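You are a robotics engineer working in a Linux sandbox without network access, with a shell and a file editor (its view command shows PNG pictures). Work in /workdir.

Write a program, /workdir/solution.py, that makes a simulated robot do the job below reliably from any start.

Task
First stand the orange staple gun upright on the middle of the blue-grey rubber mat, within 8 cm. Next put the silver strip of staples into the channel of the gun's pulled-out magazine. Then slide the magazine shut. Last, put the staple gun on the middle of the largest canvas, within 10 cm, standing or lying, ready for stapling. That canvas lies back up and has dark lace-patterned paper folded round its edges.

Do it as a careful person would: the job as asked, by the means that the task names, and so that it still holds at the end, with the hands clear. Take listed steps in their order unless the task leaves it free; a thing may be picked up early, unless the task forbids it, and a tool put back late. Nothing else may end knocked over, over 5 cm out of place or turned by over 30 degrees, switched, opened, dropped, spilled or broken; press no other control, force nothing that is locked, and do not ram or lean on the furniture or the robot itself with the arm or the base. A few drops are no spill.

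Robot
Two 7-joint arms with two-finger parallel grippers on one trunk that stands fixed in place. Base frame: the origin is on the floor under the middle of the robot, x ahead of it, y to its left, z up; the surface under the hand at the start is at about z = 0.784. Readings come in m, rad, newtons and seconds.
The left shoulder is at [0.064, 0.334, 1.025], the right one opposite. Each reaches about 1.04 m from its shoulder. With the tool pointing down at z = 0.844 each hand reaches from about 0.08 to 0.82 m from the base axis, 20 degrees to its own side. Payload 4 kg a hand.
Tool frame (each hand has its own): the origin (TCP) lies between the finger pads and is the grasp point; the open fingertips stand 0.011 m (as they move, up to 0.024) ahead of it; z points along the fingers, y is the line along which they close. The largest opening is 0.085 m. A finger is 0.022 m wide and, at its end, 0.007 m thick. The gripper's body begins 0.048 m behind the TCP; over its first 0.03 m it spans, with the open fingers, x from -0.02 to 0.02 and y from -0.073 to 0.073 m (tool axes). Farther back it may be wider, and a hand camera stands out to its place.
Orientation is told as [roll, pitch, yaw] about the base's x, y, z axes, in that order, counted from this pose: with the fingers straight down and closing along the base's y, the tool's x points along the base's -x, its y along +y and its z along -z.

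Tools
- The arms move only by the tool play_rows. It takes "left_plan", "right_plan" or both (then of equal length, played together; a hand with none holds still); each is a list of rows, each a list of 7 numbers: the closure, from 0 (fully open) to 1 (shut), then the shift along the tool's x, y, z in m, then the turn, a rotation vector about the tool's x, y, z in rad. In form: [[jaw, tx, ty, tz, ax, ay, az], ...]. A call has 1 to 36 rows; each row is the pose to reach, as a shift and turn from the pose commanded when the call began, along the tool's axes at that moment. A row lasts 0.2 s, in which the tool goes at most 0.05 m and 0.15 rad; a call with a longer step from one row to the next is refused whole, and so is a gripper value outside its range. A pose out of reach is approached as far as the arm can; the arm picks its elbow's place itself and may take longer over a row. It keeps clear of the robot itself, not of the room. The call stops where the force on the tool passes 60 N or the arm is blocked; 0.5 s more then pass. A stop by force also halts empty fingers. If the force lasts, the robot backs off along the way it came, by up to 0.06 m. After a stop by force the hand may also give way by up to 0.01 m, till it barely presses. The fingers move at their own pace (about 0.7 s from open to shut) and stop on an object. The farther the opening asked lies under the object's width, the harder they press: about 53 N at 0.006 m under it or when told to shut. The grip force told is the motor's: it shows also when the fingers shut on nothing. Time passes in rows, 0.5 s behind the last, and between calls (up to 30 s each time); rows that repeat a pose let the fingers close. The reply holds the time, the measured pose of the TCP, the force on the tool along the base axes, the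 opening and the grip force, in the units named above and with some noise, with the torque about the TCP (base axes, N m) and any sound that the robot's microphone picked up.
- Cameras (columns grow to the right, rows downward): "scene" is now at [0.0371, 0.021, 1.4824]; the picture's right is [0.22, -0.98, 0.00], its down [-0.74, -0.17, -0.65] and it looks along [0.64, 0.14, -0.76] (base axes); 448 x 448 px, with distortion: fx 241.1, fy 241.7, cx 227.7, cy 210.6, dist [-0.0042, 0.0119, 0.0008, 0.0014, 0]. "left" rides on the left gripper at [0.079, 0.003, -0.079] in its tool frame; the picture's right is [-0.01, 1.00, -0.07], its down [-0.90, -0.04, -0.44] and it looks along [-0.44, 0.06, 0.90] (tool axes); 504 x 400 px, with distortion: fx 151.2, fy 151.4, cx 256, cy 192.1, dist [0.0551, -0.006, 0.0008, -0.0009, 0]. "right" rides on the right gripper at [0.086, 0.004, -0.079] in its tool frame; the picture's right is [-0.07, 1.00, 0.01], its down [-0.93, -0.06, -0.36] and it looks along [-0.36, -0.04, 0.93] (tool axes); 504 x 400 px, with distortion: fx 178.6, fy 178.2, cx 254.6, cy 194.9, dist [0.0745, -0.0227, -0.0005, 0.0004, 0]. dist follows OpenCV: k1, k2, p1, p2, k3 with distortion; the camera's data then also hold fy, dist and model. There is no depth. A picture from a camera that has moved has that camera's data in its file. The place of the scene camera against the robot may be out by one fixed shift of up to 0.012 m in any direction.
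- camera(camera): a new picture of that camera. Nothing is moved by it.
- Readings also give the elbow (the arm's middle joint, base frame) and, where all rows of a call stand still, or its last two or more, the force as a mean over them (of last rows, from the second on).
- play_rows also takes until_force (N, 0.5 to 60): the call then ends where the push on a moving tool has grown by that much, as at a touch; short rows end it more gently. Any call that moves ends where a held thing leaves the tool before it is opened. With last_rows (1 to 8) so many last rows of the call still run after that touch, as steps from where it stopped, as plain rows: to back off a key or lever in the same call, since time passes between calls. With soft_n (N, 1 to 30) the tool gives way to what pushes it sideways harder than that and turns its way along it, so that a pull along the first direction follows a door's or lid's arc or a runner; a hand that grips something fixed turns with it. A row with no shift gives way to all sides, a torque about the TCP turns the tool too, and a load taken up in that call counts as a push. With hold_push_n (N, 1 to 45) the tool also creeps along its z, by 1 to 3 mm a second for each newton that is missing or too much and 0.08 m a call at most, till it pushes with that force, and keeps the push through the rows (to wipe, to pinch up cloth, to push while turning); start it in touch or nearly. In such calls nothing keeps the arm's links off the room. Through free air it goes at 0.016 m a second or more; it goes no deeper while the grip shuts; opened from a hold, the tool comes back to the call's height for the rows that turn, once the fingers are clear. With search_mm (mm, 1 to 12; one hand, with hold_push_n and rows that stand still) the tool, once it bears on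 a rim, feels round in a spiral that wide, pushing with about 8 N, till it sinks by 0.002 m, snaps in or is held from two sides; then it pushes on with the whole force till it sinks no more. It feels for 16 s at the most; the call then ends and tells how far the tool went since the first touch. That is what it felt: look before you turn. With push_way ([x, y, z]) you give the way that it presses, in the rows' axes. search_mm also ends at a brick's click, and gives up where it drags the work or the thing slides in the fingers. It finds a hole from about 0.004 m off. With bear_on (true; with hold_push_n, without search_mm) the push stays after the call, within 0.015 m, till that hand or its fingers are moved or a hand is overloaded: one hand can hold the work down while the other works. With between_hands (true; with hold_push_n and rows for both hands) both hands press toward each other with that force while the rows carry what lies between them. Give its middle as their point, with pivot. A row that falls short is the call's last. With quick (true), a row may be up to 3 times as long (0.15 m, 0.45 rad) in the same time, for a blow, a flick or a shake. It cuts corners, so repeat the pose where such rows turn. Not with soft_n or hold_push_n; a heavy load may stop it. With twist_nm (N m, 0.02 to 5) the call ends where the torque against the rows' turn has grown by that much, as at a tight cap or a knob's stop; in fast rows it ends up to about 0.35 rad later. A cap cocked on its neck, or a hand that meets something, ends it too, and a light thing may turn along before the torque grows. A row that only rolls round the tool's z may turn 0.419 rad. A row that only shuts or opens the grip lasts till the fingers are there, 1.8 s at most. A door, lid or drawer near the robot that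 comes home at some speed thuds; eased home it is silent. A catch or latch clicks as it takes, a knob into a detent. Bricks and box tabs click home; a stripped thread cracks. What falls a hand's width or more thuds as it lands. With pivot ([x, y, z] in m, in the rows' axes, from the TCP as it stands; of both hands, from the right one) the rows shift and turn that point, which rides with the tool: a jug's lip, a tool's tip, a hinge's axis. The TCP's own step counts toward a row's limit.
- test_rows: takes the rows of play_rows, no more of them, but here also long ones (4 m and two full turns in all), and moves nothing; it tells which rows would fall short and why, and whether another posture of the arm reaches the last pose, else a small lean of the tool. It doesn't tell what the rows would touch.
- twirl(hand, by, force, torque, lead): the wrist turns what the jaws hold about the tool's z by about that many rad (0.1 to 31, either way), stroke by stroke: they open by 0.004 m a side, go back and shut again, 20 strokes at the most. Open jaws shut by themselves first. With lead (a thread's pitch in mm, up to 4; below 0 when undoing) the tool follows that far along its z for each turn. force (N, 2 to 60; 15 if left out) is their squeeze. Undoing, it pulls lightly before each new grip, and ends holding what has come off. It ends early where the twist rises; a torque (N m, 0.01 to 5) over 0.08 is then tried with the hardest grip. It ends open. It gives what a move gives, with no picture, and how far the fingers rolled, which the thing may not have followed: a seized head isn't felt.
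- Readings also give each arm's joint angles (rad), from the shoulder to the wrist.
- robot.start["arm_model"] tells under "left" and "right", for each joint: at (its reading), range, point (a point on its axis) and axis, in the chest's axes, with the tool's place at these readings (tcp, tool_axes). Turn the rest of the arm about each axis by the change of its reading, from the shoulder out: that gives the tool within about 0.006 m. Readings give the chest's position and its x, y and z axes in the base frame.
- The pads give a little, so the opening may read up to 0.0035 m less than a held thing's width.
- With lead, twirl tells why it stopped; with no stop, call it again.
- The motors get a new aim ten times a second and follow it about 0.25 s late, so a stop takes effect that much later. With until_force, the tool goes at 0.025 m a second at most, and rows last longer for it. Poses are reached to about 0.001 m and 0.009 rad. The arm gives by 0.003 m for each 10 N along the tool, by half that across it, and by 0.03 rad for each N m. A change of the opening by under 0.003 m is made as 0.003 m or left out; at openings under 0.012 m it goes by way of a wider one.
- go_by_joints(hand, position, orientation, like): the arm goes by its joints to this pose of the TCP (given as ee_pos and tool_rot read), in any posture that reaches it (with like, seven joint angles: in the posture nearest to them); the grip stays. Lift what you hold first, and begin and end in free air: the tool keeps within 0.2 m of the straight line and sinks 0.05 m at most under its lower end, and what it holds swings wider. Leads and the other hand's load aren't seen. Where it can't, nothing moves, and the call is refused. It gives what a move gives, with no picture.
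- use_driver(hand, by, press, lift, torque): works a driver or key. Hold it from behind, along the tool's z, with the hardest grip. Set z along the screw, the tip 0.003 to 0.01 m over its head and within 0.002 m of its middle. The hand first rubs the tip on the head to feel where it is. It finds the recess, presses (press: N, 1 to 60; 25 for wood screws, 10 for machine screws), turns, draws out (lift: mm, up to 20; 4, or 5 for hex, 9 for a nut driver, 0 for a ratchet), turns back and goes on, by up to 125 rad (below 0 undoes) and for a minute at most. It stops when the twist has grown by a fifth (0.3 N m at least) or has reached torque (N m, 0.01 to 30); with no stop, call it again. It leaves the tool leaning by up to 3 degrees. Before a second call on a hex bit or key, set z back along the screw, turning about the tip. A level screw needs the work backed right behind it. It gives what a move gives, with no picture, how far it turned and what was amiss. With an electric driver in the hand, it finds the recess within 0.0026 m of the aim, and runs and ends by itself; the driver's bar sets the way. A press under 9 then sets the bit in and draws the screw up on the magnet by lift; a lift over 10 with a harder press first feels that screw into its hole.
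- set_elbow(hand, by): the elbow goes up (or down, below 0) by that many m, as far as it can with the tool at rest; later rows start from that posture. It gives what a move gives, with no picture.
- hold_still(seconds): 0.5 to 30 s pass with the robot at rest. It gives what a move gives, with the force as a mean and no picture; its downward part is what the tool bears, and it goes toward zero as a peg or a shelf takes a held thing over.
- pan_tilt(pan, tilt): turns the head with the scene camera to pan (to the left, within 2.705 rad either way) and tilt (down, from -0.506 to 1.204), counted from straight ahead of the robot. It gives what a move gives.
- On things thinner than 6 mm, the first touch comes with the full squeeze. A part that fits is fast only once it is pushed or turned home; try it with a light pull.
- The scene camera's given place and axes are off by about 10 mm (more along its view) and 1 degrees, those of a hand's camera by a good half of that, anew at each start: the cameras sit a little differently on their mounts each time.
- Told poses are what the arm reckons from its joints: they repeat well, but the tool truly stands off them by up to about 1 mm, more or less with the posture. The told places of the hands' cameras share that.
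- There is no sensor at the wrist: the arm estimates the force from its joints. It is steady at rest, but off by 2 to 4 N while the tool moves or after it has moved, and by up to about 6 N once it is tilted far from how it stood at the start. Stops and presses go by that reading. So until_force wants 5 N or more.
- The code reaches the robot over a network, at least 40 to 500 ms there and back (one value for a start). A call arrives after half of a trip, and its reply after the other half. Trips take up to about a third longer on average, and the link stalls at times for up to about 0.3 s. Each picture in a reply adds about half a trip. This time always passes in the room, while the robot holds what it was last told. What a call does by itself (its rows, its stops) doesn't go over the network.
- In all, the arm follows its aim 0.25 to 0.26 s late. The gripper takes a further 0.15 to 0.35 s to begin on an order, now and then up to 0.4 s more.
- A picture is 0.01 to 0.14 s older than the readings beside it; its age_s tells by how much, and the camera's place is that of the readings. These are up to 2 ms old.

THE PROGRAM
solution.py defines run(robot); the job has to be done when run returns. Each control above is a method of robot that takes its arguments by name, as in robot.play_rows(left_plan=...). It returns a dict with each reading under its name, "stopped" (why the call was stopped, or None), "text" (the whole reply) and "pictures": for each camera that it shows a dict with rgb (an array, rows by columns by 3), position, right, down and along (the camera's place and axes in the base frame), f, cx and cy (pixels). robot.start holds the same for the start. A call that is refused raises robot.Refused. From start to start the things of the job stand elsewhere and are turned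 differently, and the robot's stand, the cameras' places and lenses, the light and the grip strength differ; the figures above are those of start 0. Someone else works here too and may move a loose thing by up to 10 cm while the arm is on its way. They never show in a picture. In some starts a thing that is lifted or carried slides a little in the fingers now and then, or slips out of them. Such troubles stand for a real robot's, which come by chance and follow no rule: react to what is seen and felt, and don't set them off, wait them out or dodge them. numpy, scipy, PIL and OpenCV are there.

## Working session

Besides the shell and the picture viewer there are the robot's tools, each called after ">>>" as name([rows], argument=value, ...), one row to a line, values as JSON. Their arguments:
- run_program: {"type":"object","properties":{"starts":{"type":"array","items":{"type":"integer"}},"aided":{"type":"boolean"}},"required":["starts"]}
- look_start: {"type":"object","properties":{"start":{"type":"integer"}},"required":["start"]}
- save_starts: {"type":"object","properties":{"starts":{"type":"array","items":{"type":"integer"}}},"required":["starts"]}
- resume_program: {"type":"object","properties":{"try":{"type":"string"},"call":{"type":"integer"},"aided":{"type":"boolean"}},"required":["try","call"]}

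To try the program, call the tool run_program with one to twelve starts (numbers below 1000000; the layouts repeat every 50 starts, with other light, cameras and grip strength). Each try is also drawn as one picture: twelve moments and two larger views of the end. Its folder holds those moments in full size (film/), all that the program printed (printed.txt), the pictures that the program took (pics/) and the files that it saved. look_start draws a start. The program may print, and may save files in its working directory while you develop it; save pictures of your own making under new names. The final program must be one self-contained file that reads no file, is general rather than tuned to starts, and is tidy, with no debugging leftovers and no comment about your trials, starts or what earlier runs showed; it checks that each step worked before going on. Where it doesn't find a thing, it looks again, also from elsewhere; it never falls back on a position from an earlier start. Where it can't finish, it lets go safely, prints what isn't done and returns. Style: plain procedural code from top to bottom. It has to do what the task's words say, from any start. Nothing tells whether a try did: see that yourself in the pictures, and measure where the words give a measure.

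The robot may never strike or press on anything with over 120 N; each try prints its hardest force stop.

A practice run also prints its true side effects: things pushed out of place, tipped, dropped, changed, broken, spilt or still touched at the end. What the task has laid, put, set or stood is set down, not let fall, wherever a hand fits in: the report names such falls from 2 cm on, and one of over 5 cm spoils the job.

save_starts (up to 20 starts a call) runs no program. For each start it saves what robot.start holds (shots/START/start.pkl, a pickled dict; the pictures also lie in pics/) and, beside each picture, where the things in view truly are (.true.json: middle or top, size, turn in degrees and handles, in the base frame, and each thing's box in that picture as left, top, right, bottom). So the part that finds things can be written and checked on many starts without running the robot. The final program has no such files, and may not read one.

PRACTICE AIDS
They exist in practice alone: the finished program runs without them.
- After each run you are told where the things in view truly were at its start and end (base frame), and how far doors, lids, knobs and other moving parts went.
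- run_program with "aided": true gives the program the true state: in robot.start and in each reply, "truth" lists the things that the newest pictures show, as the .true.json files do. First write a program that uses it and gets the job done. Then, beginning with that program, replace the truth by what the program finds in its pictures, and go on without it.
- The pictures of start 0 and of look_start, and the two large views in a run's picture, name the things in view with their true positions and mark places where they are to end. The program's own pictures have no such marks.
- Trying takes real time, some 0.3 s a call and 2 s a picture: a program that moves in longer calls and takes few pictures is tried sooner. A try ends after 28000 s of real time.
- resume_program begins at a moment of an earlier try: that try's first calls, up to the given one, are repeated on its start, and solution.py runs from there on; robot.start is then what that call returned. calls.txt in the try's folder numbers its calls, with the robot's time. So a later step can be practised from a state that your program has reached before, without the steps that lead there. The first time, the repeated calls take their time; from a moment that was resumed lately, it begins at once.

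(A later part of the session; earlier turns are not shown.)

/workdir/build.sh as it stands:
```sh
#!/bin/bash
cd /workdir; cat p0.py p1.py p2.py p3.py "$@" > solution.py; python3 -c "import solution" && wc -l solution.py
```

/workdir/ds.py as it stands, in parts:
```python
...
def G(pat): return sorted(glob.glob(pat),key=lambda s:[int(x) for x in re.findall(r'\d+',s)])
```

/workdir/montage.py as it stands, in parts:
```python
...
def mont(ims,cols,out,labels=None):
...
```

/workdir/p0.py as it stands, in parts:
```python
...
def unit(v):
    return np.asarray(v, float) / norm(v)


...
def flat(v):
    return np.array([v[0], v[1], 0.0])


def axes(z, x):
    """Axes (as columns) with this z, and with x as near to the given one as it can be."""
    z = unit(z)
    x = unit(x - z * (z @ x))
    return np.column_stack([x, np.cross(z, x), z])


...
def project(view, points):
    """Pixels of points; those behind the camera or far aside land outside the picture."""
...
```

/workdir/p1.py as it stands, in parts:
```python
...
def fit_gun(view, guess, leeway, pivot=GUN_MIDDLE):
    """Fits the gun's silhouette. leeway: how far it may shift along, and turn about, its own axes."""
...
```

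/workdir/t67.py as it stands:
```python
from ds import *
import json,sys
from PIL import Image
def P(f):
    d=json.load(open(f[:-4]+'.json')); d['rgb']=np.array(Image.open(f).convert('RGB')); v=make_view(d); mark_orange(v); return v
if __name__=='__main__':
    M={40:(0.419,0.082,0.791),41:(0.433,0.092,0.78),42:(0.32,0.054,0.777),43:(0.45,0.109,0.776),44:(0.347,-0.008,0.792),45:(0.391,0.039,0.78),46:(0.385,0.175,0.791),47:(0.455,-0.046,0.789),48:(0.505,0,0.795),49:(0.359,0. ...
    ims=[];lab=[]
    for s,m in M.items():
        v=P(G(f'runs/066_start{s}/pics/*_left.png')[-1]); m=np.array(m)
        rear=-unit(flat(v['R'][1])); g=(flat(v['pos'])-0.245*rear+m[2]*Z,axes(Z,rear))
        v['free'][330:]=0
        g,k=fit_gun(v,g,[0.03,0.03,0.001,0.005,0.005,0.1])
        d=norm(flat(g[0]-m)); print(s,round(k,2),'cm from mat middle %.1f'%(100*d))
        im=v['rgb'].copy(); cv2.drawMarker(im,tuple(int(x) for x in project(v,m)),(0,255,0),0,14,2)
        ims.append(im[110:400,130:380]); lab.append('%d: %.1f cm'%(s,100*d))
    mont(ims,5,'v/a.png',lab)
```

```bash
cd /workdir && cat runs/070_start40241/printed.txt | sed 's/ F\[[^]]*\]//' | cut -c1-170
```

```text
a [0.3549, 0.4305, 0.8616] [-0.001, 0.002, -0.002] [0.642, 1.004, 1.738, 2.234, -1.018, 1.351, -1.562] [0.3538, 0.125, 1.245]
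   2 play_r L t410 [0.355, 0.4299, 0.9845] o0.0232/0 q[ 0.76  0.85  2.    2.01 -0.75  1.57 -1.72] el1.30   
   3 go_by_ L t418 [0.3297, 0.5199, 1.0197] o0.0232/0 q[ 0.04  0.09  0.73  1.87 -0.07  1.2   0.71] el1.44   
   4 play_r L t421 [0.3596, 0.4207, 0.9836] o0.0812/0 q[0.33 0.07 0.35 2.06 0.33 1.03 1.42] el1.44   
   5 play_r L t422 [0.3598, 0.4201, 0.8327] o0.0812/0 q[0.27 0.41 0.35 2.3  0.36 0.46 1.3 ] el1.41   
   6 play_r L t424 [0.36, 0.4201, 0.7962] o0.0812/0 q[0.27 0.52 0.37 2.33 0.38 0.32 1.26] el1.39   
   7 play_r L t425 [0.3599, 0.4212, 0.7964] o0.0812/0 q[0.27 0.52 0.36 2.34 0.38 0.32 1.26] el1.39   
   8 play_r L t425 [0.3599, 0.4202, 0.7964] o0.0812/0 q[0.28 0.52 0.38 2.34 0.38 0.31 1.25] el1.39   
   9 play_r L t426 [0.3601, 0.4202, 0.7965] o0.0812/0 q[0.27 0.52 0.36 2.34 0.38 0.32 1.26] el1.39   
b [0.3601, 0.4202, 0.7965] [0.002, -0.295, 1.569] [0.272, 0.524, 0.365, 2.335, 0.377, 0.321, 1.26] [0.266, 0.2789, 1.3882]
   10 play_r L t428 [0.3601, 0.4202, 0.7966] o0.0600/60 q[0.27 0.52 0.36 2.34 0.38 0.32 1.26] el1.39   
   11 play_r L t429 [0.3593, 0.4207, 0.8122] o0.0600/61 q[0.26 0.47 0.35 2.32 0.38 0.38 1.27] el1.40   
   12 play_r L t432 [0.3603, 0.4495, 0.8054] o0.0600/61 q[-1.24  1.23 -0.49  1.58 -0.27  1.4   2.56] el1.17   
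   13 play_r L t435 [0.3606, 0.4491, 0.7942] o0.0600/60 q[-1.23  1.24 -0.49  1.58 -0.26  1.37  2.56] el1.16 6 stopped in row 9 (left hand): the force on the tool changed 
   14 play_r L t436 [0.3607, 0.4492, 0.794] o0.0600/61 q[-1.23  1.24 -0.49  1.58 -0.26  1.37  2.56] el1.16 6 stopped in row 3 (left hand): the force on the tool changed b
c [0.3607, 0.4492, 0.794] [-0.002, 1.208, 1.574] [-1.234, 1.239, -0.489, 1.578, -0.262, 1.372, 2.564] [0.1848, 0.707, 1.1639]
   15 play_r L t438 [0.3607, 0.4493, 0.7947] o0.0721/0 q[-1.24  1.24 -0.49  1.57 -0.26  1.38  2.56] el1.16   
   16 play_r L t439 [0.3594, 0.4506, 0.9835] o0.0721/0 q[-1.3   0.88 -0.6   1.61 -0.4   1.65  2.4 ] el1.29   
   17 go_by_ L t445 [0.3304, 0.5204, 1.0199] o0.0721/0 q[-0.11  0.09  0.55  1.87 -0.05  1.2   0.68] el1.44   
> x/roll_strip None 0.1s
d [0.3304, 0.5204, 1.0199] [-0.001, 0.002, 3.139] [-0.113, 0.086, 0.553, 1.869, -0.049, 1.199, 0.684] [0.099, 0.3408, 1.4441]
SPOT [0.36  0.1   0.944]
   18 play_r L t448 [0.3606, 0.0892, 1.0034] o0.0721/0 q[ 0.78  0.38 -0.08  1.57  0.22  1.42  0.66] el1.42   
   19 play_r L t449 [0.3599, 0.0905, 1.0029] o0.0721/0 q[ 0.78  0.38 -0.08  1.57  0.22  1.42  0.66] el1.42   
   20 play_r L t450 [0.3599, 0.0899, 0.9827] o0.0721/0 q[ 0.78  0.4  -0.08  1.61  0.23  1.36  0.65] el1.41   
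   ELBOW [0.1801, 0.2201, 1.413]
   21 play_r L t454 [0.3601, 0.1185, 0.9751] o0.0721/0 q[-0.61  0.61 -0.47  2.3  -1.16  1.06  2.76] el1.37   
   ELBOW [0.2539, 0.4728, 1.37]
   22 play_r L t454 [0.3599, 0.119, 0.984] o0.0721/0 q[-0.61  0.58 -0.47  2.29 -1.15  1.08  2.73] el1.38   
   23 go_by_ L t461 [0.3298, 0.52, 1.0201] o0.0721/0 q[-0.04  0.08  0.63  1.87 -0.06  1.2   0.69] el1.44   
SPOT [0.36  0.28  0.944]
   24 play_r L t464 [0.3601, 0.2693, 1.0026] o0.0721/0 q[0.51 0.13 0.05 1.91 0.28 1.25 1.01] el1.44   
   25 play_r L t465 [0.3599, 0.2708, 1.0031] o0.0721/0 q[0.5  0.13 0.06 1.91 0.27 1.24 1.02] el1.44   
   26 play_r L t466 [0.3601, 0.27, 0.9825] o0.0721/0 q[0.51 0.15 0.05 1.96 0.28 1.18 0.98] el1.44   
   ELBOW [0.1189, 0.303, 1.4411]
   27 play_r L t470 [0.3606, 0.2991, 0.9754] o0.0721/0 q[-0.62  0.64  0.13  2.03 -0.82  1.6   2.84] el1.36   
   ELBOW [0.2621, 0.483, 1.3609]
   28 play_r L t470 [0.3595, 0.2979, 0.9837] o0.0721/0 q[-0.62  0.62  0.13  2.03 -0.81  1.61  2.82] el1.37   
   29 go_by_ L t477 [0.3298, 0.5198, 1.0205] o0.0721/0 q[-0.09  0.09  0.58  1.87 -0.05  1.2   0.69] el1.44   
SPOT [0.36  0.47  0.944]
   30 play_r L t480 [0.36, 0.4595, 1.0023] o0.0721/0 q[0.13 0.05 0.27 2.01 0.33 1.06 1.55] el1.45   
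   31 play_r L t481 [0.36, 0.4605, 1.0022] o0.0721/0 q[0.12 0.05 0.27 2.   0.32 1.06 1.57] el1.45   
   32 play_r L t482 [0.3599, 0.4605, 0.9831] o0.0721/0 q[0.11 0.08 0.27 2.04 0.32 1.   1.55] el1.44   
   ELBOW [0.097, 0.331, 1.4441]
   33 play_r L t485 [0.3609, 0.4881, 0.9753] o0.0721/0 q[-0.96  0.86  0.03  1.49 -0.59  1.91  2.74] el1.30   
   ELBOW [0.238, 0.594, 1.3001]
   34 play_r L t486 [0.3605, 0.4884, 0.9844] o0.0721/0 q[-0.98  0.84 -0.    1.49 -0.58  1.91  2.7 ] el1.31   
   35 go_by_ L t493 [0.3301, 0.5205, 1.0198] o0.0721/0 q[-0.08  0.09  0.6   1.87 -0.06  1.2   0.7 ] el1.44   
SPOT [0.47  0.1   0.944]
   36 play_r L t496 [0.4718, 0.0891, 1.0016] o0.0721/0 q[0.68 0.57 0.01 1.27 0.23 1.5  0.86] el1.38   
   37 play_r L t497 [0.4697, 0.0913, 1.0029] o0.0721/0 q[0.67 0.56 0.   1.28 0.22 1.49 0.86] el1.38   
   38 play_r L t498 [0.4703, 0.0903, 0.9828] o0.0721/0 q[0.7  0.57 0.04 1.32 0.22 1.44 0.86] el1.38   
   ELBOW [0.2392, 0.187, 1.3782]
   39 play_r L t501 [0.4698, 0.1179, 0.9754] o0.0721/0 q[-0.48  0.72 -0.41  1.94 -1.1   1.13  2.52] el1.34   
   ELBOW [0.303, 0.463, 1.3421]
   40 play_r L t502 [0.4696, 0.1184, 0.9838] o0.0721/0 q[-0.48  0.7  -0.42  1.94 -1.09  1.14  2.5 ] el1.35   
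   41 go_by_ L t508 [0.3301, 0.5199, 1.02] o0.0721/0 q[-0.06  0.09  0.61  1.87 -0.05  1.2   0.69] el1.44   
SPOT [0.47  0.47  0.944]
   42 play_r L t511 [0.4702, 0.4601, 1.0023] o0.0721/0 q[0.13 0.3  0.31 1.7  0.22 1.12 1.64] el1.43   
   43 play_r L t512 [0.4701, 0.4603, 1.0037] o0.0721/0 q[0.13 0.3  0.31 1.7  0.22 1.12 1.64] el1.43   
   44 play_r L t513 [0.4699, 0.46, 0.9826] o0.0721/0 q[0.14 0.33 0.31 1.74 0.23 1.06 1.61] el1.42   
   ELBOW [0.196, 0.3169, 1.4229]
   45 play_r L t516 [0.47, 0.4885, 0.9759] o0.0721/0 q[-0.87  0.98 -0.07  1.19 -0.72  1.94  2.48] el1.26   
   ELBOW [0.282, 0.6002, 1.259]
   46 play_r L t517 [0.4698, 0.4888, 0.9832] o0.0721/0 q[-0.88  0.97 -0.11  1.19 -0.7   1.93  2.45] el1.26   
   47 go_by_ L t523 [0.3297, 0.5202, 1.0199] o0.0721/0 q[-0.06  0.09  0.62  1.87 -0.05  1.2   0.69] el1.44   
SPOT [0.58  0.1   0.944]
   48 play_r L t526 [0.5796, 0.0892, 1.0018] o0.0721/0 q[0.6  0.8  0.08 0.83 0.2  1.66 1.04] el1.32   
   49 play_r L t527 [0.5805, 0.0908, 1.0038] o0.0721/0 q[0.6  0.8  0.08 0.83 0.2  1.67 1.04] el1.32   
   50 play_r L t528 [0.5797, 0.0894, 0.9823] o0.0721/0 q[0.6  0.81 0.08 0.88 0.2  1.61 1.03] el1.32   
   ELBOW [0.3149, 0.1629, 1.3151]
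   51 play_r L t532 [0.5797, 0.1181, 0.975] o0.0721/0 q[-0.47  0.91 -0.55  1.55 -0.92  1.12  2.24] el1.28   
   ELBOW [0.3521, 0.4851, 1.285]
   52 play_r L t532 [0.5799, 0.1181, 0.9844] o0.0721/0 q[-0.47  0.89 -0.55  1.55 -0.92  1.13  2.22] el1.29   
   53 go_by_ L t538 [0.3302, 0.5202, 1.0197] o0.0721/0 q[-0.08  0.09  0.59  1.87 -0.06  1.2   0.69] el1.44   
SPOT [0.58  0.28  0.944]
   54 play_r L t541 [0.5792, 0.2689, 1.0012] o0.0721/0 q[0.37 0.6  0.16 1.22 0.21 1.41 1.3 ] el1.37   
   55 play_r L t542 [0.5794, 0.2701, 1.0037] o0.0721/0 q[0.37 0.59 0.16 1.23 0.21 1.4  1.29] el1.37   
   56 play_r L t543 [0.5807, 0.2702, 0.9829] o0.0721/0 q[0.38 0.61 0.19 1.26 0.18 1.35 1.3 ] el1.37   
   ELBOW [0.2871, 0.245, 1.369]
   57 play_r L t546 [0.58, 0.2982, 0.9748] o0.0721/0 q[-0.61  0.95 -0.28  1.31 -0.84  1.56  2.27] el1.27   
   ELBOW [0.337, 0.5299, 1.271]
   58 play_r L t547 [0.5801, 0.2982, 0.9836] o0.0721/0 q[-0.61  0.94 -0.29  1.31 -0.84  1.56  2.25] el1.28   
   59 go_by_ L t552 [0.33, 0.5201, 1.0203] o0.0721/0 q[-0.12  0.09  0.55  1.87 -0.05  1.2   0.69] el1.44   
SPOT [0.58  0.47  0.944]
   60 play_r L t556 [0.5802, 0.461, 1.0008] o0.0721/0 q[0.08 0.56 0.27 1.31 0.16 1.26 1.67] el1.38   
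   61 play_r L t556 [0.5802, 0.4597, 1.004] o0.0721/0 q[0.08 0.55 0.27 1.3  0.16 1.26 1.68] el1.38   
   62 play_r L t558 [0.5792, 0.46, 0.9815] o0.0721/0 q[0.08 0.57 0.27 1.35 0.17 1.21 1.65] el1.38   
   ELBOW [0.288, 0.317, 1.3781]
   63 play_r L t561 [0.5807, 0.4889, 0.9761] o0.0721/0 q[-0.77  1.2  -0.2   0.7  -0.79  2.01  2.15] el1.18   
   ELBOW [0.3371, 0.608, 1.177]
   64 play_r L t562 [0.5805, 0.4887, 0.9838] o0.0721/0 q[-0.77  1.19 -0.2   0.7  -0.8   2.02  2.13] el1.18   
   65 go_by_ L t567 [0.3304, 0.52, 1.0204] o0.0721/0 q[-0.06  0.09  0.61  1.87 -0.06  1.2   0.7 ] el1.44   
END t 566.6 calls 65
                                                                                                                                                                          
```

```bash
cd /workdir && ./build.sh && md5sum solution.py && mkdir -p old/v12 && cp p0.py p1.py p2.py p3.py solution.py old/v12/ && awk 'length>120' solution.py | wc -l; cat t69.py
```

```text
1358 solution.py
26e74d73e3e341cb850a2e107ee98c69  solution.py
0
from t67 import *
M={40140:(0.419,0.082,0.791),40241:(0.432,0.091,0.78),40342:(0.32,0.054,0.777),40443:(0.45,0.109,0.776),40544:(0.345,-0.008,0.792),40645:(0.391,0.039,0.78),40746:(0.386,0.174,0.791),40847:(0.455,-0.046,0.789),40948:(0.505,0,0.795),41049:(0.359,0.05,0.785),41110:(0.346,-0.011,0.785),41223:(0.388,-0.056,0.791)}
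ims=[];lab=[]
for s,m in M.items():
    v=P(G(f'runs/067_start{s}/pics/*_left.png')[-1]); m=np.array(m)
    rear=-unit(flat(v['R'][1])); g=(flat(v['pos'])-0.245*rear+m[2]*Z,axes(Z,rear))
    v['free'][310:]=0
    g,k=fit_gun(v,g,[0.03,0.03,0.001,0.005,0.005,0.1])
    d=norm(flat(g[0]-m)); print(s,round(k,2),'%.1f cm'%(100*d),end='; ')
    im=v['rgb'].copy(); cv2.drawMarker(im,tuple(int(x) for x in project(v,m)),(0,255,0),0,14,2)
    ims.append(im[110:400,130:380]); lab.append('%d: %.1f cm'%(s,100*d))
mont(ims,6,'v/a.png',lab)
```

>>> run_program(starts=[50041,50102,50153,50208,50261,50314,50369,50425,50478,50533,50588,50644])

```text
start 50041: the program ran to its end; ended at 346 s after 189 calls; force stops 0; side effects: none; picture: runs/071_start50041/film.png
truly, at the start (base frame, m): staple gun middle [0.555, -0.215, 0.789], turned 167.0 degrees; iron rest top [0.433, 0.092, 0.78], turned -171.0 degrees; strip of staples middle [0.437, 0.5, 0.778], turned -142.0 degrees; staple channel top [0.493, -0.072, 0.792], turned 167.0 degrees; staple magazine middle [0.496, -0.055, 0.792], slid to 0.0948 (shut 0.0, open 0.095); large canvas middle [0.839, 0.082, 0.783], turned -48.0 degrees; staple gun lever middle [0.631, -0.206, 0.787], turned to -0.0 degrees (shut 0.0, open 27.0); silicone iron rest middle [0.433, 0.092, 0.777], turned -171.0 degrees
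truly, at the end (base frame, m): staple gun middle [0.843, 0.069, 0.835], turned -82.0 degrees; iron rest top [0.433, 0.092, 0.78], turned -171.0 degrees; strip of staples middle [14.901, -30.278, -100.002], turned 179.0 degrees; staple magazine middle [0.91, 0.079, 0.783], slid to 0.0 (shut 0.0, open 0.095); large canvas middle [0.84, 0.082, 0.783], turned -47.0 degrees; staple box middle [0.556, 0.592, 0.784], turned -83.0 degrees; staple lifter middle [0.641, 0.495, 0.785], turned -10.0 degrees; pine offcut middle [0.508, 0.734, 0.784], turned -57.0 degrees
truly, parts that move: staple magazine slides from 0 (shut) to 95 (open) mm: 94.8 at the start, -0 to 94.9 on the way, 0 at the end; staple gun lever turns from 0 (shut) to 27 (open) degrees: -0 at the start, -0 to -0 on the way, -0 at the end

start 50102: the program ran to its end; ended at 426 s after 199 calls; force stops 0; side effects: none; picture: runs/071_start50102/film.png
truly, at the start (base frame, m): staple gun middle [0.522, -0.202, 0.788], turned 166.0 degrees; iron rest top [0.438, 0.076, 0.779], turned 139.0 degrees; strip of staples middle [0.466, 0.299, 0.777], turned -24.0 degrees; staple channel top [0.466, -0.056, 0.791], turned 166.0 degrees; staple magazine middle [0.471, -0.039, 0.791], slid to 0.0949 (shut 0.0, open 0.095); large canvas middle [0.936, 0.154, 0.782], turned 177.0 degrees; staple gun lever middle [0.599, -0.196, 0.786], turned to -0.0 degrees (shut 0.0, open 27.0); silicone iron rest middle [0.438, 0.076, 0.776], turned 139.0 degrees
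truly, at the end (base frame, m): staple gun middle [0.906, 0.134, 0.834], turned -41.0 degrees; iron rest top [0.437, 0.076, 0.779], turned 139.0 degrees; strip of staples middle [13.686, -30.802, -100.003], turned 0.0 degrees; staple channel top [0.94, 0.172, 0.778], turned -41.0 degrees; staple magazine middle [0.951, 0.185, 0.782], slid to 0.0 (shut 0.0, open 0.095); large canvas middle [0.936, 0.154, 0.782], turned 177.0 degrees; staple lifter middle [0.63, 0.503, 0.784], turned -2.0 degrees; staple box middle [0.565, 0.61, 0.783], turned -114.0 degrees; pine offcut middle [0.543, 0.765, 0.783], turned -34.0 degrees; small canvas middle [0.667, -0.612, 0.782], turned -86.0 degrees; teal dotted cotton middle [0.667, -0.613, 0.774], its own corners [[0.521, -0.485, 0.774], [0.539, -0.755, 0.774], [0.81, -0.738, 0.774], [0.792, -0.469, 0.774]], 100% lying open
truly, parts that move: staple magazine slides from 0 (shut) to 95 (open) mm: 94.9 at the start, -0 to 95 on the way, 0 at the end; staple gun lever turns from 0 (shut) to 27 (open) degrees: -0 at the start, -0 to -0 on the way, -0 at the end
Setback while standing the gun on the mat: the gun is no longer where it was seen

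start 50153: the program ran to its end; ended at 394 s after 224 calls; force stops 0; side effects: none; picture: runs/071_start50153/film.png
truly, at the start (base frame, m): staple gun middle [0.504, -0.236, 0.803], turned 161.0 degrees; iron rest top [0.414, -0.015, 0.791], turned -6.0 degrees; strip of staples middle [0.32, 0.171, 0.79], turned -49.0 degrees; staple channel top [0.441, -0.093, 0.81], turned 161.0 degrees; staple magazine middle [0.445, -0.076, 0.81], slid to 0.095 (shut 0.0, open 0.095); large canvas middle [0.748, -0.145, 0.794], turned 7.0 degrees; silicone iron rest middle [0.414, -0.015, 0.789], turned -6.0 degrees; staple gun lever middle [0.58, -0.226, 0.798], turned to -0.0 degrees (shut 0.0, open 27.0)
truly, at the end (base frame, m): staple gun middle [0.719, -0.156, 0.847], turned -49.0 degrees; iron rest top [0.414, -0.015, 0.791], turned -6.0 degrees; strip of staples middle [15.107, -30.175, -99.99], turned -1.0 degrees; staple channel top [0.757, -0.122, 0.791], turned -49.0 degrees; staple magazine middle [0.77, -0.111, 0.795], slid to 0.0 (shut 0.0, open 0.095); large canvas middle [0.748, -0.145, 0.794], turned 7.0 degrees; staple box middle [0.5, 0.576, 0.796], turned -50.0 degrees; staple lifter middle [0.579, 0.474, 0.797], turned 18.0 degrees; pine offcut middle [0.507, 0.741, 0.796], turned -15.0 degrees; staple gun lever middle [0.723, -0.152, 0.924], turned to -0.0 degrees (shut 0.0, open 27.0); silicone iron rest middle [0.414, -0.015, 0.789], turned -6.0 degrees; sanding block middle [0.518, 0.822, 0.801], turned -2.0 degrees; black lace paper middle [0.749, -0.143, 0.79], its own corners [[0.633, -0.314, 0.803], [0.917, -0.269, 0.808], [0.88, 0.026, 0.786], [0.595, -0.011, 0.805]], 86% lying open; small canvas middle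 [0.669, -0.638, 0.795], turned -83.0 degrees
truly, parts that move: staple magazine slides from 0 (shut) to 95 (open) mm: 95 at the start, -0 to 95 on the way, 0 at the end; staple gun lever turns from 0 (shut) to 27 (open) degrees: -0 at the start, -0 to -0 on the way, -0 at the end

start 50208: the program ran to its end; ended at 372 s after 192 calls; force stops 0; side effects: none; picture: runs/071_start50208/film.png
truly, at the start (base frame, m): staple gun middle [0.541, -0.174, 0.789], turned -157.0 degrees; iron rest top [0.39, 0.089, 0.781], turned -7.0 degrees; strip of staples middle [0.281, 0.372, 0.779], turned -73.0 degrees; staple channel top [0.479, -0.031, 0.789], turned -157.0 degrees; staple magazine middle [0.483, -0.014, 0.789], slid to 0.095 (shut 0.0, open 0.095); large canvas middle [0.89, 0.125, 0.784], turned -172.0 degrees; silicone iron rest middle [0.39, 0.089, 0.778], turned -7.0 degrees; staple gun lever middle [0.617, -0.166, 0.789], turned to -0.0 degrees (shut 0.0, open 27.0); staple lifter middle [0.622, 0.545, 0.786], turned -4.0 degrees
truly, at the end (base frame, m): staple gun middle [0.877, 0.117, 0.836], turned -36.0 degrees; iron rest top [0.39, 0.089, 0.781], turned -7.0 degrees; strip of staples middle [14.828, -30.266, -100.001], turned -1.0 degrees; staple channel top [0.908, 0.158, 0.78], turned -36.0 degrees; staple magazine middle [0.918, 0.172, 0.784], slid to 0.0 (shut 0.0, open 0.095); large canvas middle [0.89, 0.125, 0.784], turned -172.0 degrees; staple lifter middle [0.622, 0.545, 0.786], turned -4.0 degrees; staple box middle [0.564, 0.634, 0.785], turned -115.0 degrees; pine offcut middle [0.531, 0.748, 0.785], turned 34.0 degrees; small canvas middle [0.701, -0.578, 0.784], turned -84.0 degrees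; teal dotted cotton middle [0.702, -0.579, 0.776], its own corners [[0.551, -0.456, 0.776], [0.579, -0.725, 0.776], [0.849, -0.699, 0.776], [0.821, -0.43, 0.776]], 100% lying open
truly, parts that move: staple magazine slides from 0 (shut) to 95 (open) mm: 95 at the start, -0 to 95 on the way, 0 at the end; staple gun lever turns from 0 (shut) to 27 (open) degrees: -0 at the start, -0 to -0 on the way, -0 at the end

start 50261: the program ran to its end; ended at 345 s after 203 calls; force stops 0; side effects: none; picture: runs/071_start50261/film.png
truly, at the start (base frame, m): staple gun middle [0.468, -0.327, 0.799], turned -164.0 degrees; iron rest top [0.456, -0.032, 0.791], turned 83.0 degrees; strip of staples middle [0.281, 0.117, 0.789], turned -19.0 degrees; staple channel top [0.424, -0.177, 0.799], turned -164.0 degrees; staple magazine middle [0.43, -0.16, 0.799], slid to 0.095 (shut 0.0, open 0.095); large canvas middle [0.934, -0.033, 0.794], turned -99.0 degrees; staple gun lever middle [0.545, -0.328, 0.799], turned to -0.0 degrees (shut 0.0, open 27.0); silicone iron rest middle [0.456, -0.032, 0.788], turned 83.0 degrees
truly, at the end (base frame, m): staple gun middle [0.935, -0.04, 0.846], turned -51.0 degrees; iron rest top [0.456, -0.032, 0.791], turned 83.0 degrees; strip of staples middle [10.988, -31.934, -99.991], turned 0.0 degrees; staple channel top [0.975, -0.008, 0.79], turned -51.0 degrees; staple magazine middle [0.988, 0.003, 0.794], slid to 0.0 (shut 0.0, open 0.095); large canvas middle [0.934, -0.033, 0.794], turned -99.0 degrees; staple box middle [0.59, 0.476, 0.795], turned -126.0 degrees; staple lifter middle [0.635, 0.38, 0.796], turned -12.0 degrees; pine offcut middle [0.608, 0.621, 0.795], turned -5.0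 degrees; silicone iron rest middle [0.456, -0.032, 0.788], turned 83.0 degrees; sanding block middle [0.622, 0.719, 0.8], turned -10.0 degrees
truly, parts that move: staple magazine slides from 0 (shut) to 95 (open) mm: 95 at the start, -0 to 95 on the way, 0 at the end; staple gun lever turns from 0 (shut) to 27 (open) degrees: -0 at the start, -0 to -0 on the way, -0 at the end
Setback while standing the gun on the mat: the gun is no longer where it was seen

start 50314: the program ran to its end; ended at 317 s after 186 calls; force stops 0; side effects: none; picture: runs/071_start50314/film.png
truly, at the start (base frame, m): staple gun middle [0.525, -0.284, 0.799], turned -162.0 degrees; iron rest top [0.349, -0.02, 0.79], turned -177.0 degrees; strip of staples middle [0.475, 0.16, 0.789], turned -26.0 degrees; staple channel top [0.476, -0.136, 0.799], turned -162.0 degrees; staple magazine middle [0.481, -0.119, 0.799], slid to 0.095 (shut 0.0, open 0.095); large canvas middle [0.903, -0.057, 0.793], turned 84.0 degrees; silicone iron rest middle [0.349, -0.02, 0.788], turned -177.0 degrees; staple gun lever middle [0.602, -0.282, 0.798], turned to -0.0 degrees (shut 0.0, open 27.0); staple lifter middle [0.668, 0.418, 0.796], turned -5.0 degrees
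truly, at the end (base frame, m): staple gun middle [0.895, -0.057, 0.846], turned -51.0 degrees; iron rest top [0.349, -0.02, 0.79], turned -177.0 degrees; strip of staples middle [12.238, -31.468, -99.991], turned 0.0 degrees; staple channel top [0.934, -0.025, 0.789], turned -51.0 degrees; staple magazine middle [0.948, -0.014, 0.794], slid to 0.0 (shut 0.0, open 0.095); large canvas middle [0.903, -0.057, 0.793], turned 84.0 degrees; staple box middle [0.601, 0.527, 0.795], turned -113.0 degrees; pine offcut middle [0.578, 0.655, 0.795], turned -9.0 degrees; staple lifter middle [0.668, 0.418, 0.796], turned -5.0 degrees; silicone iron rest middle [0.349, -0.02, 0.788], turned -177.0 degrees
truly, parts that move: staple magazine slides from 0 (shut) to 95 (open) mm: 95 at the start, 0 to 95 on the way, 0 at the end; staple gun lever turns from 0 (shut) to 27 (open) degrees: -0 at the start, -0 to -0 on the way, -0 at the end

start 50369: the program ran to its end; ended at 335 s after 186 calls; force stops 0; side effects: none; picture: runs/071_start50369/film.png
truly, at the start (base frame, m): staple gun middle [0.476, -0.217, 0.791], turned 165.0 degrees; iron rest top [0.456, 0.073, 0.781], turned -14.0 degrees; strip of staples middle [0.303, 0.129, 0.78], turned -153.0 degrees; staple channel top [0.419, -0.072, 0.794], turned 165.0 degrees; staple magazine middle [0.424, -0.055, 0.794], slid to 0.0949 (shut 0.0, open 0.095); large canvas middle [0.795, 0.039, 0.784], turned 76.0 degrees; silicone iron rest middle [0.456, 0.073, 0.779], turned -14.0 degrees; staple gun lever middle [0.553, -0.211, 0.789], turned to -0.0 degrees (shut 0.0, open 27.0)
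truly, at the end (base frame, m): staple gun middle [0.786, 0.039, 0.837], turned -58.0 degrees; iron rest top [0.456, 0.073, 0.781], turned -14.0 degrees; strip of staples middle [13.741, -30.773, -100.0], turned -180.0 degrees; staple channel top [0.829, 0.067, 0.78], turned -58.0 degrees; staple magazine middle [0.843, 0.076, 0.785], slid to 0.0 (shut 0.0, open 0.095); large canvas middle [0.795, 0.039, 0.784], turned 76.0 degrees; staple lifter middle [0.581, 0.498, 0.787], turned -6.0 degrees; staple box middle [0.525, 0.597, 0.786], turned -89.0 degrees; pine offcut middle [0.49, 0.729, 0.786], turned 37.0 degrees; small canvas middle [0.622, -0.627, 0.784], turned -86.0 degrees; teal dotted cotton middle [0.623, -0.627, 0.776], its own corners [[0.476, -0.5, 0.776], [0.495, -0.77, 0.776], [0.765, -0.753, 0.776], [0.747, -0.483, 0.777]], 100% lying open; sanding block middle [0.536, 0.838, 0.791], turned -5.0 degrees; pencil middle [0.715, 0.519, 0.78], turned -9.0 degrees
truly, parts that move: staple magazine slides from 0 (shut) to 95 (open) mm: 94.9 at the start, -0 to 94.9 on the way, 0 at the end; staple gun lever turns from 0 (shut) to 27 (open) degrees: -0 at the start, -0 to -0 on the way, -0 at the end

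start 50425: the program ran to its end; ended at 333 s after 200 calls; force stops 0; side effects: none; picture: runs/071_start50425/film.png
truly, at the start (base frame, m): staple gun middle [0.526, -0.212, 0.799], turned 164.0 degrees; iron rest top [0.444, 0.008, 0.789], turned -105.0 degrees; strip of staples middle [0.351, 0.257, 0.788], turned 87.0 degrees; staple channel top [0.471, -0.065, 0.802], turned 164.0 degrees; staple magazine middle [0.476, -0.048, 0.802], slid to 0.0949 (shut 0.0, open 0.095); large canvas middle [0.851, -0.022, 0.792], turned 9.0 degrees; silicone iron rest middle [0.444, 0.008, 0.787], turned -105.0 degrees; staple gun lever middle [0.603, -0.207, 0.797], turned to -0.0 degrees (shut 0.0, open 27.0)
truly, at the end (base frame, m): staple gun middle [0.823, -0.024, 0.845], turned -43.0 degrees; iron rest top [0.444, 0.006, 0.789], turned -105.0 degrees; strip of staples middle [13.352, -30.954, -99.992], turned -179.0 degrees; staple channel top [0.858, 0.014, 0.788], turned -43.0 degrees; staple magazine middle [0.869, 0.026, 0.793], slid to 0.0 (shut 0.0, open 0.095); large canvas middle [0.85, -0.022, 0.792], turned 9.0 degrees; staple box middle [0.587, 0.6, 0.794], turned -57.0 degrees; staple lifter middle [0.639, 0.511, 0.795], turned 50.0 degrees; pine offcut middle [0.545, 0.749, 0.794], turned -21.0 degrees; silicone iron rest middle [0.444, 0.006, 0.787], turned -105.0 degrees; small canvas middle [0.665, -0.623, 0.793], turned -87.0 degrees; teal dotted cotton middle [0.666, -0.624, 0.784], its own corners [[0.521, -0.494, 0.784], [0.536, -0.764, 0.784], [0.807, -0.751, 0.784], [0.792, -0.481, 0.785]], 100% lying open
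truly, parts that move: staple magazine slides from 0 (shut) to 95 (open) mm: 94.9 at the start, -0 to 95 on the way, 0 at the end; staple gun lever turns from 0 (shut) to 27 (open) degrees: -0 at the start, -0 to -0 on the way, -0 at the end
Setback while standing the gun on the mat: the gun is no longer where it was seen

start 50478: the program ran to its end; ended at 359 s after 189 calls; force stops 0; side effects: none; picture: runs/071_start50478/film.png
truly, at the start (base frame, m): staple gun middle [0.496, -0.232, 0.805], turned 139.0 degrees; iron rest top [0.461, -0.003, 0.793], turned -6.0 degrees; strip of staples middle [0.319, 0.143, 0.791], turned 30.0 degrees; staple channel top [0.445, -0.084, 0.811], turned 139.0 degrees; staple magazine middle [0.45, -0.067, 0.812], slid to 0.095 (shut 0.0, open 0.095); large canvas middle [0.747, 0.066, 0.796], turned 73.0 degrees; staple gun lever middle [0.573, -0.229, 0.802], turned to -0.0 degrees (shut 0.0, open 27.0); silicone iron rest middle [0.461, -0.003, 0.79], turned -6.0 degrees
truly, at the end (base frame, m): staple gun middle [0.739, 0.073, 0.855], turned -64.0 degrees; iron rest top [0.461, -0.003, 0.793], turned -6.0 degrees; strip of staples middle [11.701, -31.604, -99.989], turned 0.0 degrees; staple channel top [0.786, 0.098, 0.8], turned -64.0 degrees; staple magazine middle [0.801, 0.105, 0.805], slid to -0.0 (shut 0.0, open 0.095); large canvas middle [0.751, 0.071, 0.802], turned 76.0 degrees; staple box middle [0.58, 0.578, 0.797], turned -131.0 degrees; staple lifter middle [0.648, 0.472, 0.798], turned -14.0 degrees; pine offcut middle [0.577, 0.679, 0.797], turned 3.0 degrees; silicone iron rest middle [0.461, -0.003, 0.79], turned -6.0 degrees; small canvas middle [0.611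, -0.653, 0.796], turned -90.0 degrees; teal dotted cotton middle [0.612, -0.654, 0.788], its own corners [[0.474, -0.517, 0.788], [0.475, -0.787, 0.788], [0.746, -0.788, 0.788], [0.745, -0.518, 0.788]], 100% lying open
truly, parts that move: staple magazine slides from 0 (shut) to 95 (open) mm: 95 at the start, -0 to 95 on the way, -0 at the end; staple gun lever turns from 0 (shut) to 27 (open) degrees: -0 at the start, -0 to -0 on the way, -0 at the end

start 50533: the program ran to its end; ended at 398 s after 194 calls; force stops 0; side effects: none; picture: runs/071_start50533/film.png
truly, at the start (base frame, m): staple gun middle [0.569, -0.234, 0.786], turned 170.0 degrees; iron rest top [0.475, 0.029, 0.777], turned 79.0 degrees; strip of staples middle [0.406, 0.215, 0.775], turned -14.0 degrees; staple channel top [0.499, -0.094, 0.789], turned 170.0 degrees; staple magazine middle [0.502, -0.077, 0.789], slid to 0.0949 (shut 0.0, open 0.095); large canvas middle [0.933, 0.084, 0.78], turned 105.0 degrees; silicone iron rest middle [0.475, 0.029, 0.774], turned 79.0 degrees; staple lifter middle [0.61, 0.485, 0.782], turned 10.0 degrees; staple gun lever middle [0.645, -0.221, 0.784], turned to -0.0 degrees (shut 0.0, open 27.0); claw hammer middle [0.718, 0.365, 0.786], turned 16.0 degrees
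truly, at the end (base frame, m): staple gun middle [0.924, 0.087, 0.832], turned -39.0 degrees; iron rest top [0.475, 0.029, 0.777], turned 79.0 degrees; strip of staples middle [16.52, -29.477, -100.005], turned 1.0 degrees; staple channel top [0.956, 0.127, 0.776], turned -39.0 degrees; staple magazine middle [0.967, 0.14, 0.78], slid to 0.0 (shut 0.0, open 0.095); large canvas middle [0.933, 0.084, 0.78], turned 105.0 degrees; staple box middle [0.541, 0.574, 0.781], turned -66.0 degrees; staple lifter middle [0.61, 0.485, 0.782], turned 10.0 degrees; pine offcut middle [0.487, 0.711, 0.781], turned -32.0 degrees; silicone iron rest middle [0.475, 0.029, 0.774], turned 79.0 degrees
truly, parts that move: staple magazine slides from 0 (shut) to 95 (open) mm: 94.9 at the start, -0 to 94.9 on the way, 0 at the end; staple gun lever turns from 0 (shut) to 27 (open) degrees: -0 at the start, -0 to -0 on the way, -0 at the end

start 50588: the program ran to its end; ended at 388 s after 219 calls; force stops 0; side effects: none; picture: runs/071_start50588/film.png
truly, at the start (base frame, m): staple gun middle [0.497, -0.215, 0.8], turned -166.0 degrees; iron rest top [0.454, 0.108, 0.791], turned -107.0 degrees; strip of staples middle [0.513, 0.291, 0.79], turned -170.0 degrees; staple channel top [0.458, -0.064, 0.8], turned -166.0 degrees; staple magazine middle [0.464, -0.048, 0.8], slid to 0.095 (shut 0.0, open 0.095); large canvas middle [0.924, 0.024, 0.794], turned -10.0 degrees; silicone iron rest middle [0.454, 0.108, 0.789], turned -107.0 degrees; staple gun lever middle [0.574, -0.218, 0.799], turned to -0.0 degrees (shut 0.0, open 27.0); staple lifter middle [0.686, 0.472, 0.797], turned 5.0 degrees
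truly, at the end (base frame, m): staple gun middle [0.925, 0.03, 0.847], turned -57.0 degrees; iron rest top [0.454, 0.109, 0.791], turned -107.0 degrees; strip of staples middle [10.16, -32.095, -99.99], turned 180.0 degrees; staple channel top [0.968, 0.057, 0.79], turned -57.0 degrees; staple magazine middle [0.982, 0.066, 0.795], slid to 0.0 (shut 0.0, open 0.095); large canvas middle [0.924, 0.024, 0.794], turned -10.0 degrees; staple lifter middle [0.686, 0.472, 0.797], turned 5.0 degrees; staple box middle [0.638, 0.586, 0.796], turned -68.0 degrees; small canvas middle [0.597, -0.639, 0.795], turned -92.0 degrees; teal dotted cotton middle [0.597, -0.64, 0.786], its own corners [[0.466, -0.496, 0.786], [0.454, -0.766, 0.786], [0.725, -0.781, 0.786], [0.737, -0.51, 0.787]], 100% lying open; pine offcut middle [0.622, 0.722, 0.796], turned -21.0 degrees
truly, parts that move: staple magazine slides from 0 (shut) to 95 (open) mm: 95 at the start, -0 to 95 on the way, 0 at the end; staple gun lever turns from 0 (shut) to 27 (open) degrees: -0 at the start, -0 to -0 on the way, -0 at the end

start 50644: the program ran to its end; ended at 352 s after 185 calls; force stops 0; side effects: none; picture: runs/071_start50644/film.png
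truly, at the start (base frame, m): staple gun middle [0.47, -0.275, 0.801], turned 161.0 degrees; iron rest top [0.347, -0.008, 0.792], turned -105.0 degrees; strip of staples middle [0.289, 0.407, 0.79], turned 32.0 degrees; staple channel top [0.424, -0.125, 0.804], turned 161.0 degrees; staple magazine middle [0.429, -0.109, 0.804], slid to 0.0949 (shut 0.0, open 0.095); large canvas middle [0.776, -0.027, 0.795], turned 152.0 degrees; staple gun lever middle [0.547, -0.274, 0.799], turned to -0.0 degrees (shut 0.0, open 27.0); silicone iron rest middle [0.347, -0.008, 0.789], turned -105.0 degrees; staple lifter middle [0.627, 0.427, 0.798], turned -6.0 degrees
truly, at the end (base frame, m): staple gun middle [0.762, -0.024, 0.847], turned -71.0 degrees; iron rest top [0.347, -0.007, 0.792], turned -105.0 degrees; strip of staples middle [11.492, -31.709, -99.99], turned -2.0 degrees; staple channel top [0.81, -0.007, 0.791], turned -71.0 degrees; staple magazine middle [0.826, -0.002, 0.795], slid to 0.0 (shut 0.0, open 0.095); large canvas middle [0.776, -0.027, 0.795], turned 152.0 degrees; staple box middle [0.559, 0.532, 0.796], turned -48.0 degrees; staple lifter middle [0.627, 0.427, 0.798], turned -6.0 degrees; pine offcut middle [0.575, 0.687, 0.796], turned -19.0 degrees; silicone iron rest middle [0.347, -0.007, 0.789], turned -105.0 degrees; sanding block middle [0.606, 0.773, 0.801], turned -9.0 degrees
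truly, parts that move: staple magazine slides from 0 (shut) to 95 (open) mm: 94.9 at the start, -0 to 94.9 on the way, 0 at the end; staple gun lever turns from 0 (shut) to 27 (open) degrees: -0 at the start, -0 to -0 on the way, -0 at the end
```

```bash
cd /workdir && cat > t71.py <<'EOF'
from t67 import *
import sys
def measure(run, M):
    ims=[];lab=[]
    for s,m in M.items():
        v=P(G(f'runs/{run}_start{s}/pics/*_left.png')[-1]); m=np.array(m)
        rear=-unit(flat(v['R'][1])); g=(flat(v['pos'])-0.245*rear+m[2]*Z,axes(Z,rear))
        v['free'][310:]=0
        g,k=fit_gun(v,g,[0.03,0.03,0.001,0.005,0.005,0.1])
        d=norm(flat(g[0]-m)); print(s,round(k,2),'%.1f cm'%(100*d),end='; ')
        im=v['rgb'].copy(); cv2.drawMarker(im,tuple(int(x) for x in project(v,m)),(0,255,0),0,14,2)
        ims.append(im[110:400,130:380]); lab.append('%d: %.1f cm'%(s,100*d))
    mont(ims,6,'v/a.png',lab)
if __name__=='__main__':
    measure('071',{50041:(0.433,0.092,0.78),50102:(0.438,0.076,0.779),50153:(0.414,-0.015,0.791),50208:(0.39,0.089,0.781),50261:(0.456,-0.032,0.791),50314:(0.349,-0.02,0.79),50369:(0.456,0.073,0.781),50425:(0.444,0.007,0.789),50478:(0.461,-0.003,0.793),50533:(0.475,0.029,0.777),50588:(0.454,0.108,0.791),50644:(0.347,-0.008,0.792)})
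EOF
python3 t71.py; ls runs/071_start50478/film runs/071_start50478/pics | tail -40 | tr '\n' ' '
```

```text
50041 0.62 1.6 cm; 50102 0.89 4.7 cm; 50153 0.58 1.4 cm; 50208 0.69 1.1 cm; 50261 0.91 2.5 cm; 50314 0.79 3.7 cm; 50369 0.54 1.1 cm; 50425 0.9 2.2 cm; 50478 0.51 1.1 cm; 50533 0.77 1.7 cm; 50588 0.91 2.8 cm; 50644 0.62 4.5 cm; 121_left.json 121_left.png 124_left.json 124_left.png 125_left.json 125_left.png 126_left.json 126_left.png 127_left.json 127_left.png 143_left.json 143_left.png 144_left.json 144_left.png 145_left.json 145_left.png 146_left.json 146_left.png 157_left.json 157_left.png 161_left.json 161_left.png 162_left.json 162_left.png 163_left.json 163_left.png 164_left.json 164_left.png 170_right.json 170_right.png 188_right.json 188_right.png 192_right.json 192_right.png 195_right.json 195_right.png 201_right.json 201_right.png 224_right.json 224_right.png 
```

View /workdir/v/a.png

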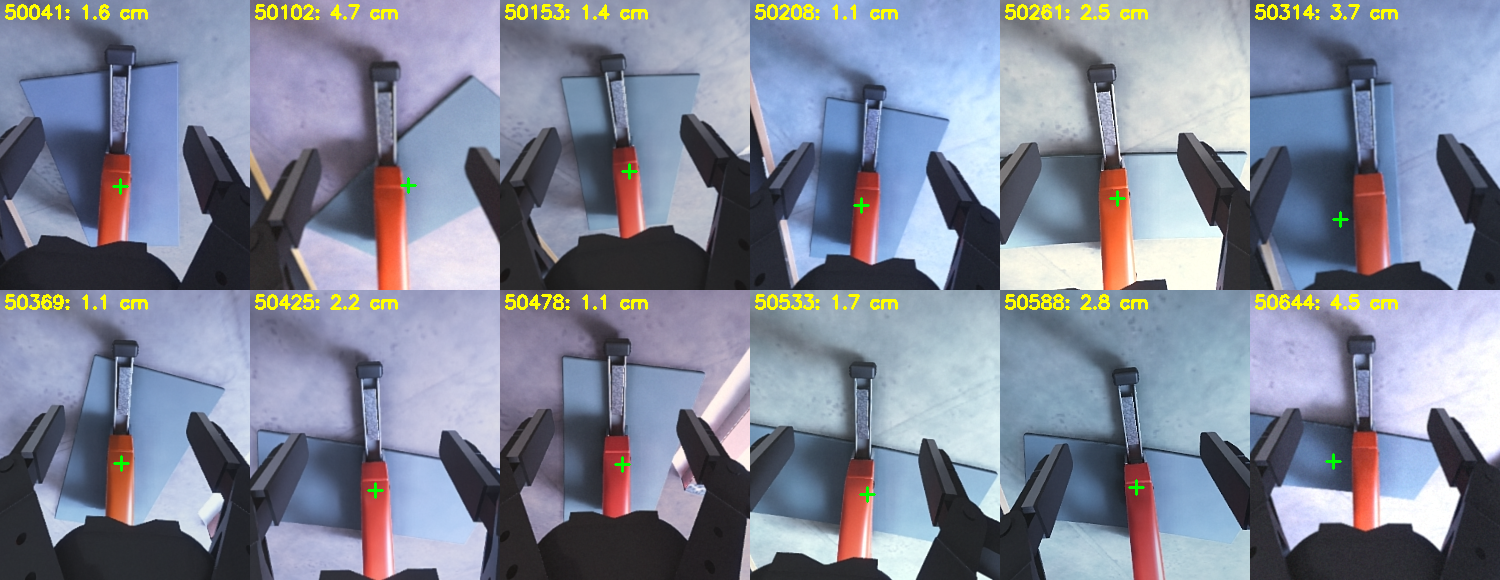

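View /workdir/runs/071_start50478/film.png

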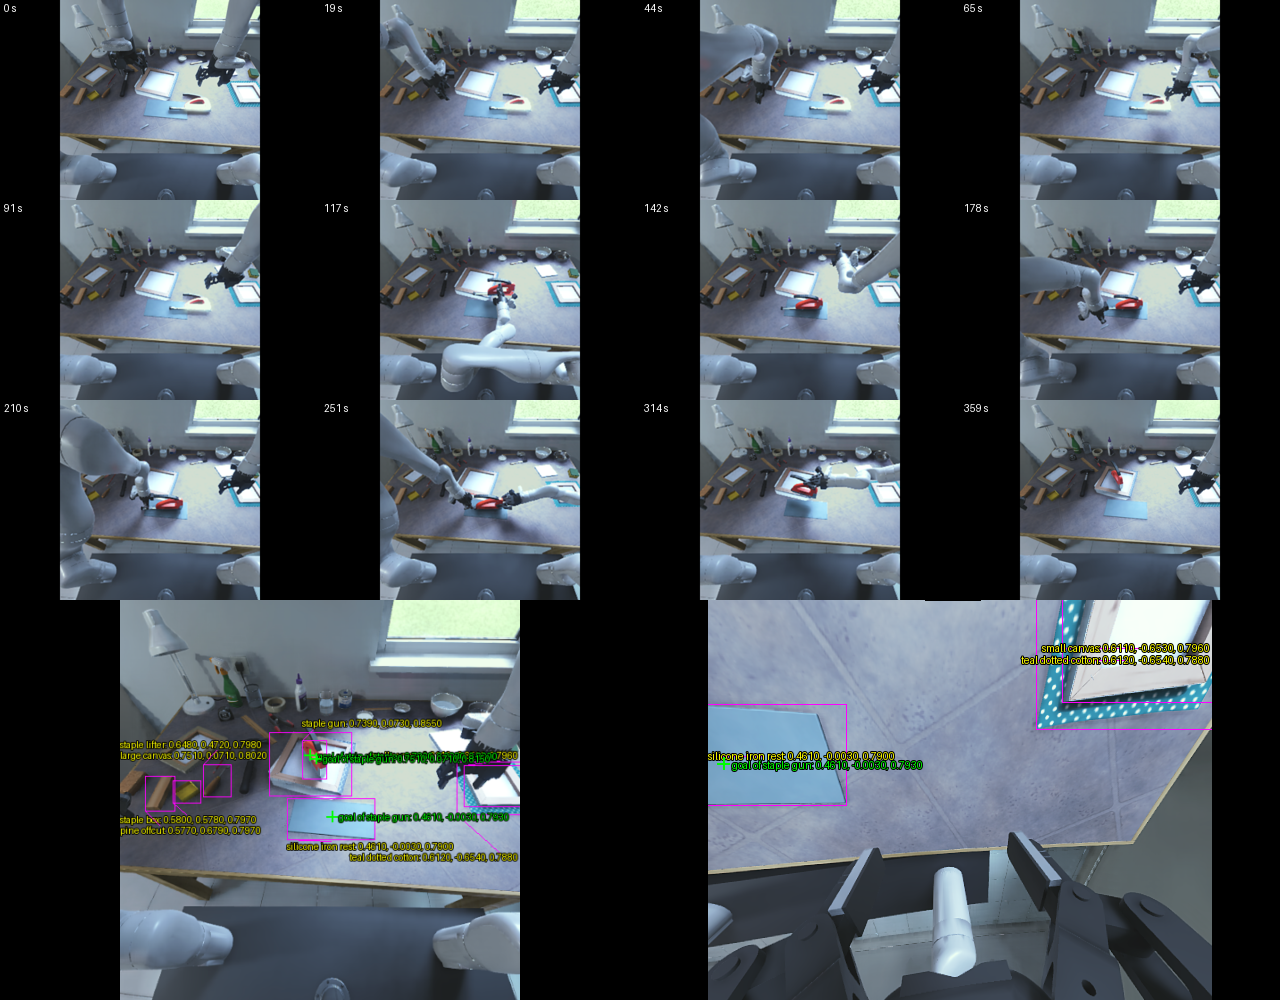

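```bash
cd /workdir && ls runs/071_start50478/film; python3 -c "
from PIL import Image, ImageDraw
import glob
fs=sorted(glob.glob('runs/071_start50478/pics/*_right.png'))
fs=[fs[2]]+fs[-5:]
fl=sorted(glob.glob('runs/071_start50478/film/*.png'))
W=Image.new('RGB',(504*3,400*2+2*250))
for i,f in enumerate(fs):
    im=Image.open(f).convert('RGB'); ImageDraw.Draw(im).text((5,5),f[-14:],fill=(255,255,0)); W.paste(im,(504*(i%3),400*(i//3)))
for i,f in enumerate(fl[:12]):
    im=Image.open(f).convert('RGB'); s=im.size[0]/448
    im=im.crop(tuple(int(s*x) for x in (150,130,280,260))).resize((250,250),Image.LANCZOS); ImageDraw.Draw(im).text((5,5),f[-14:],fill=(255,255,0)); W.paste(im,(252*(i%6),800+250*(i//6)))
W.save('v/a.png')"
```

```text
00_0s.png
01_19s.png
02_44s.png
03_65s.png
04_91s.png
05_117s.png
06_142s.png
07_178s.png
08_210s.png
09_251s.png
10_314s.png
11_359s.png
```

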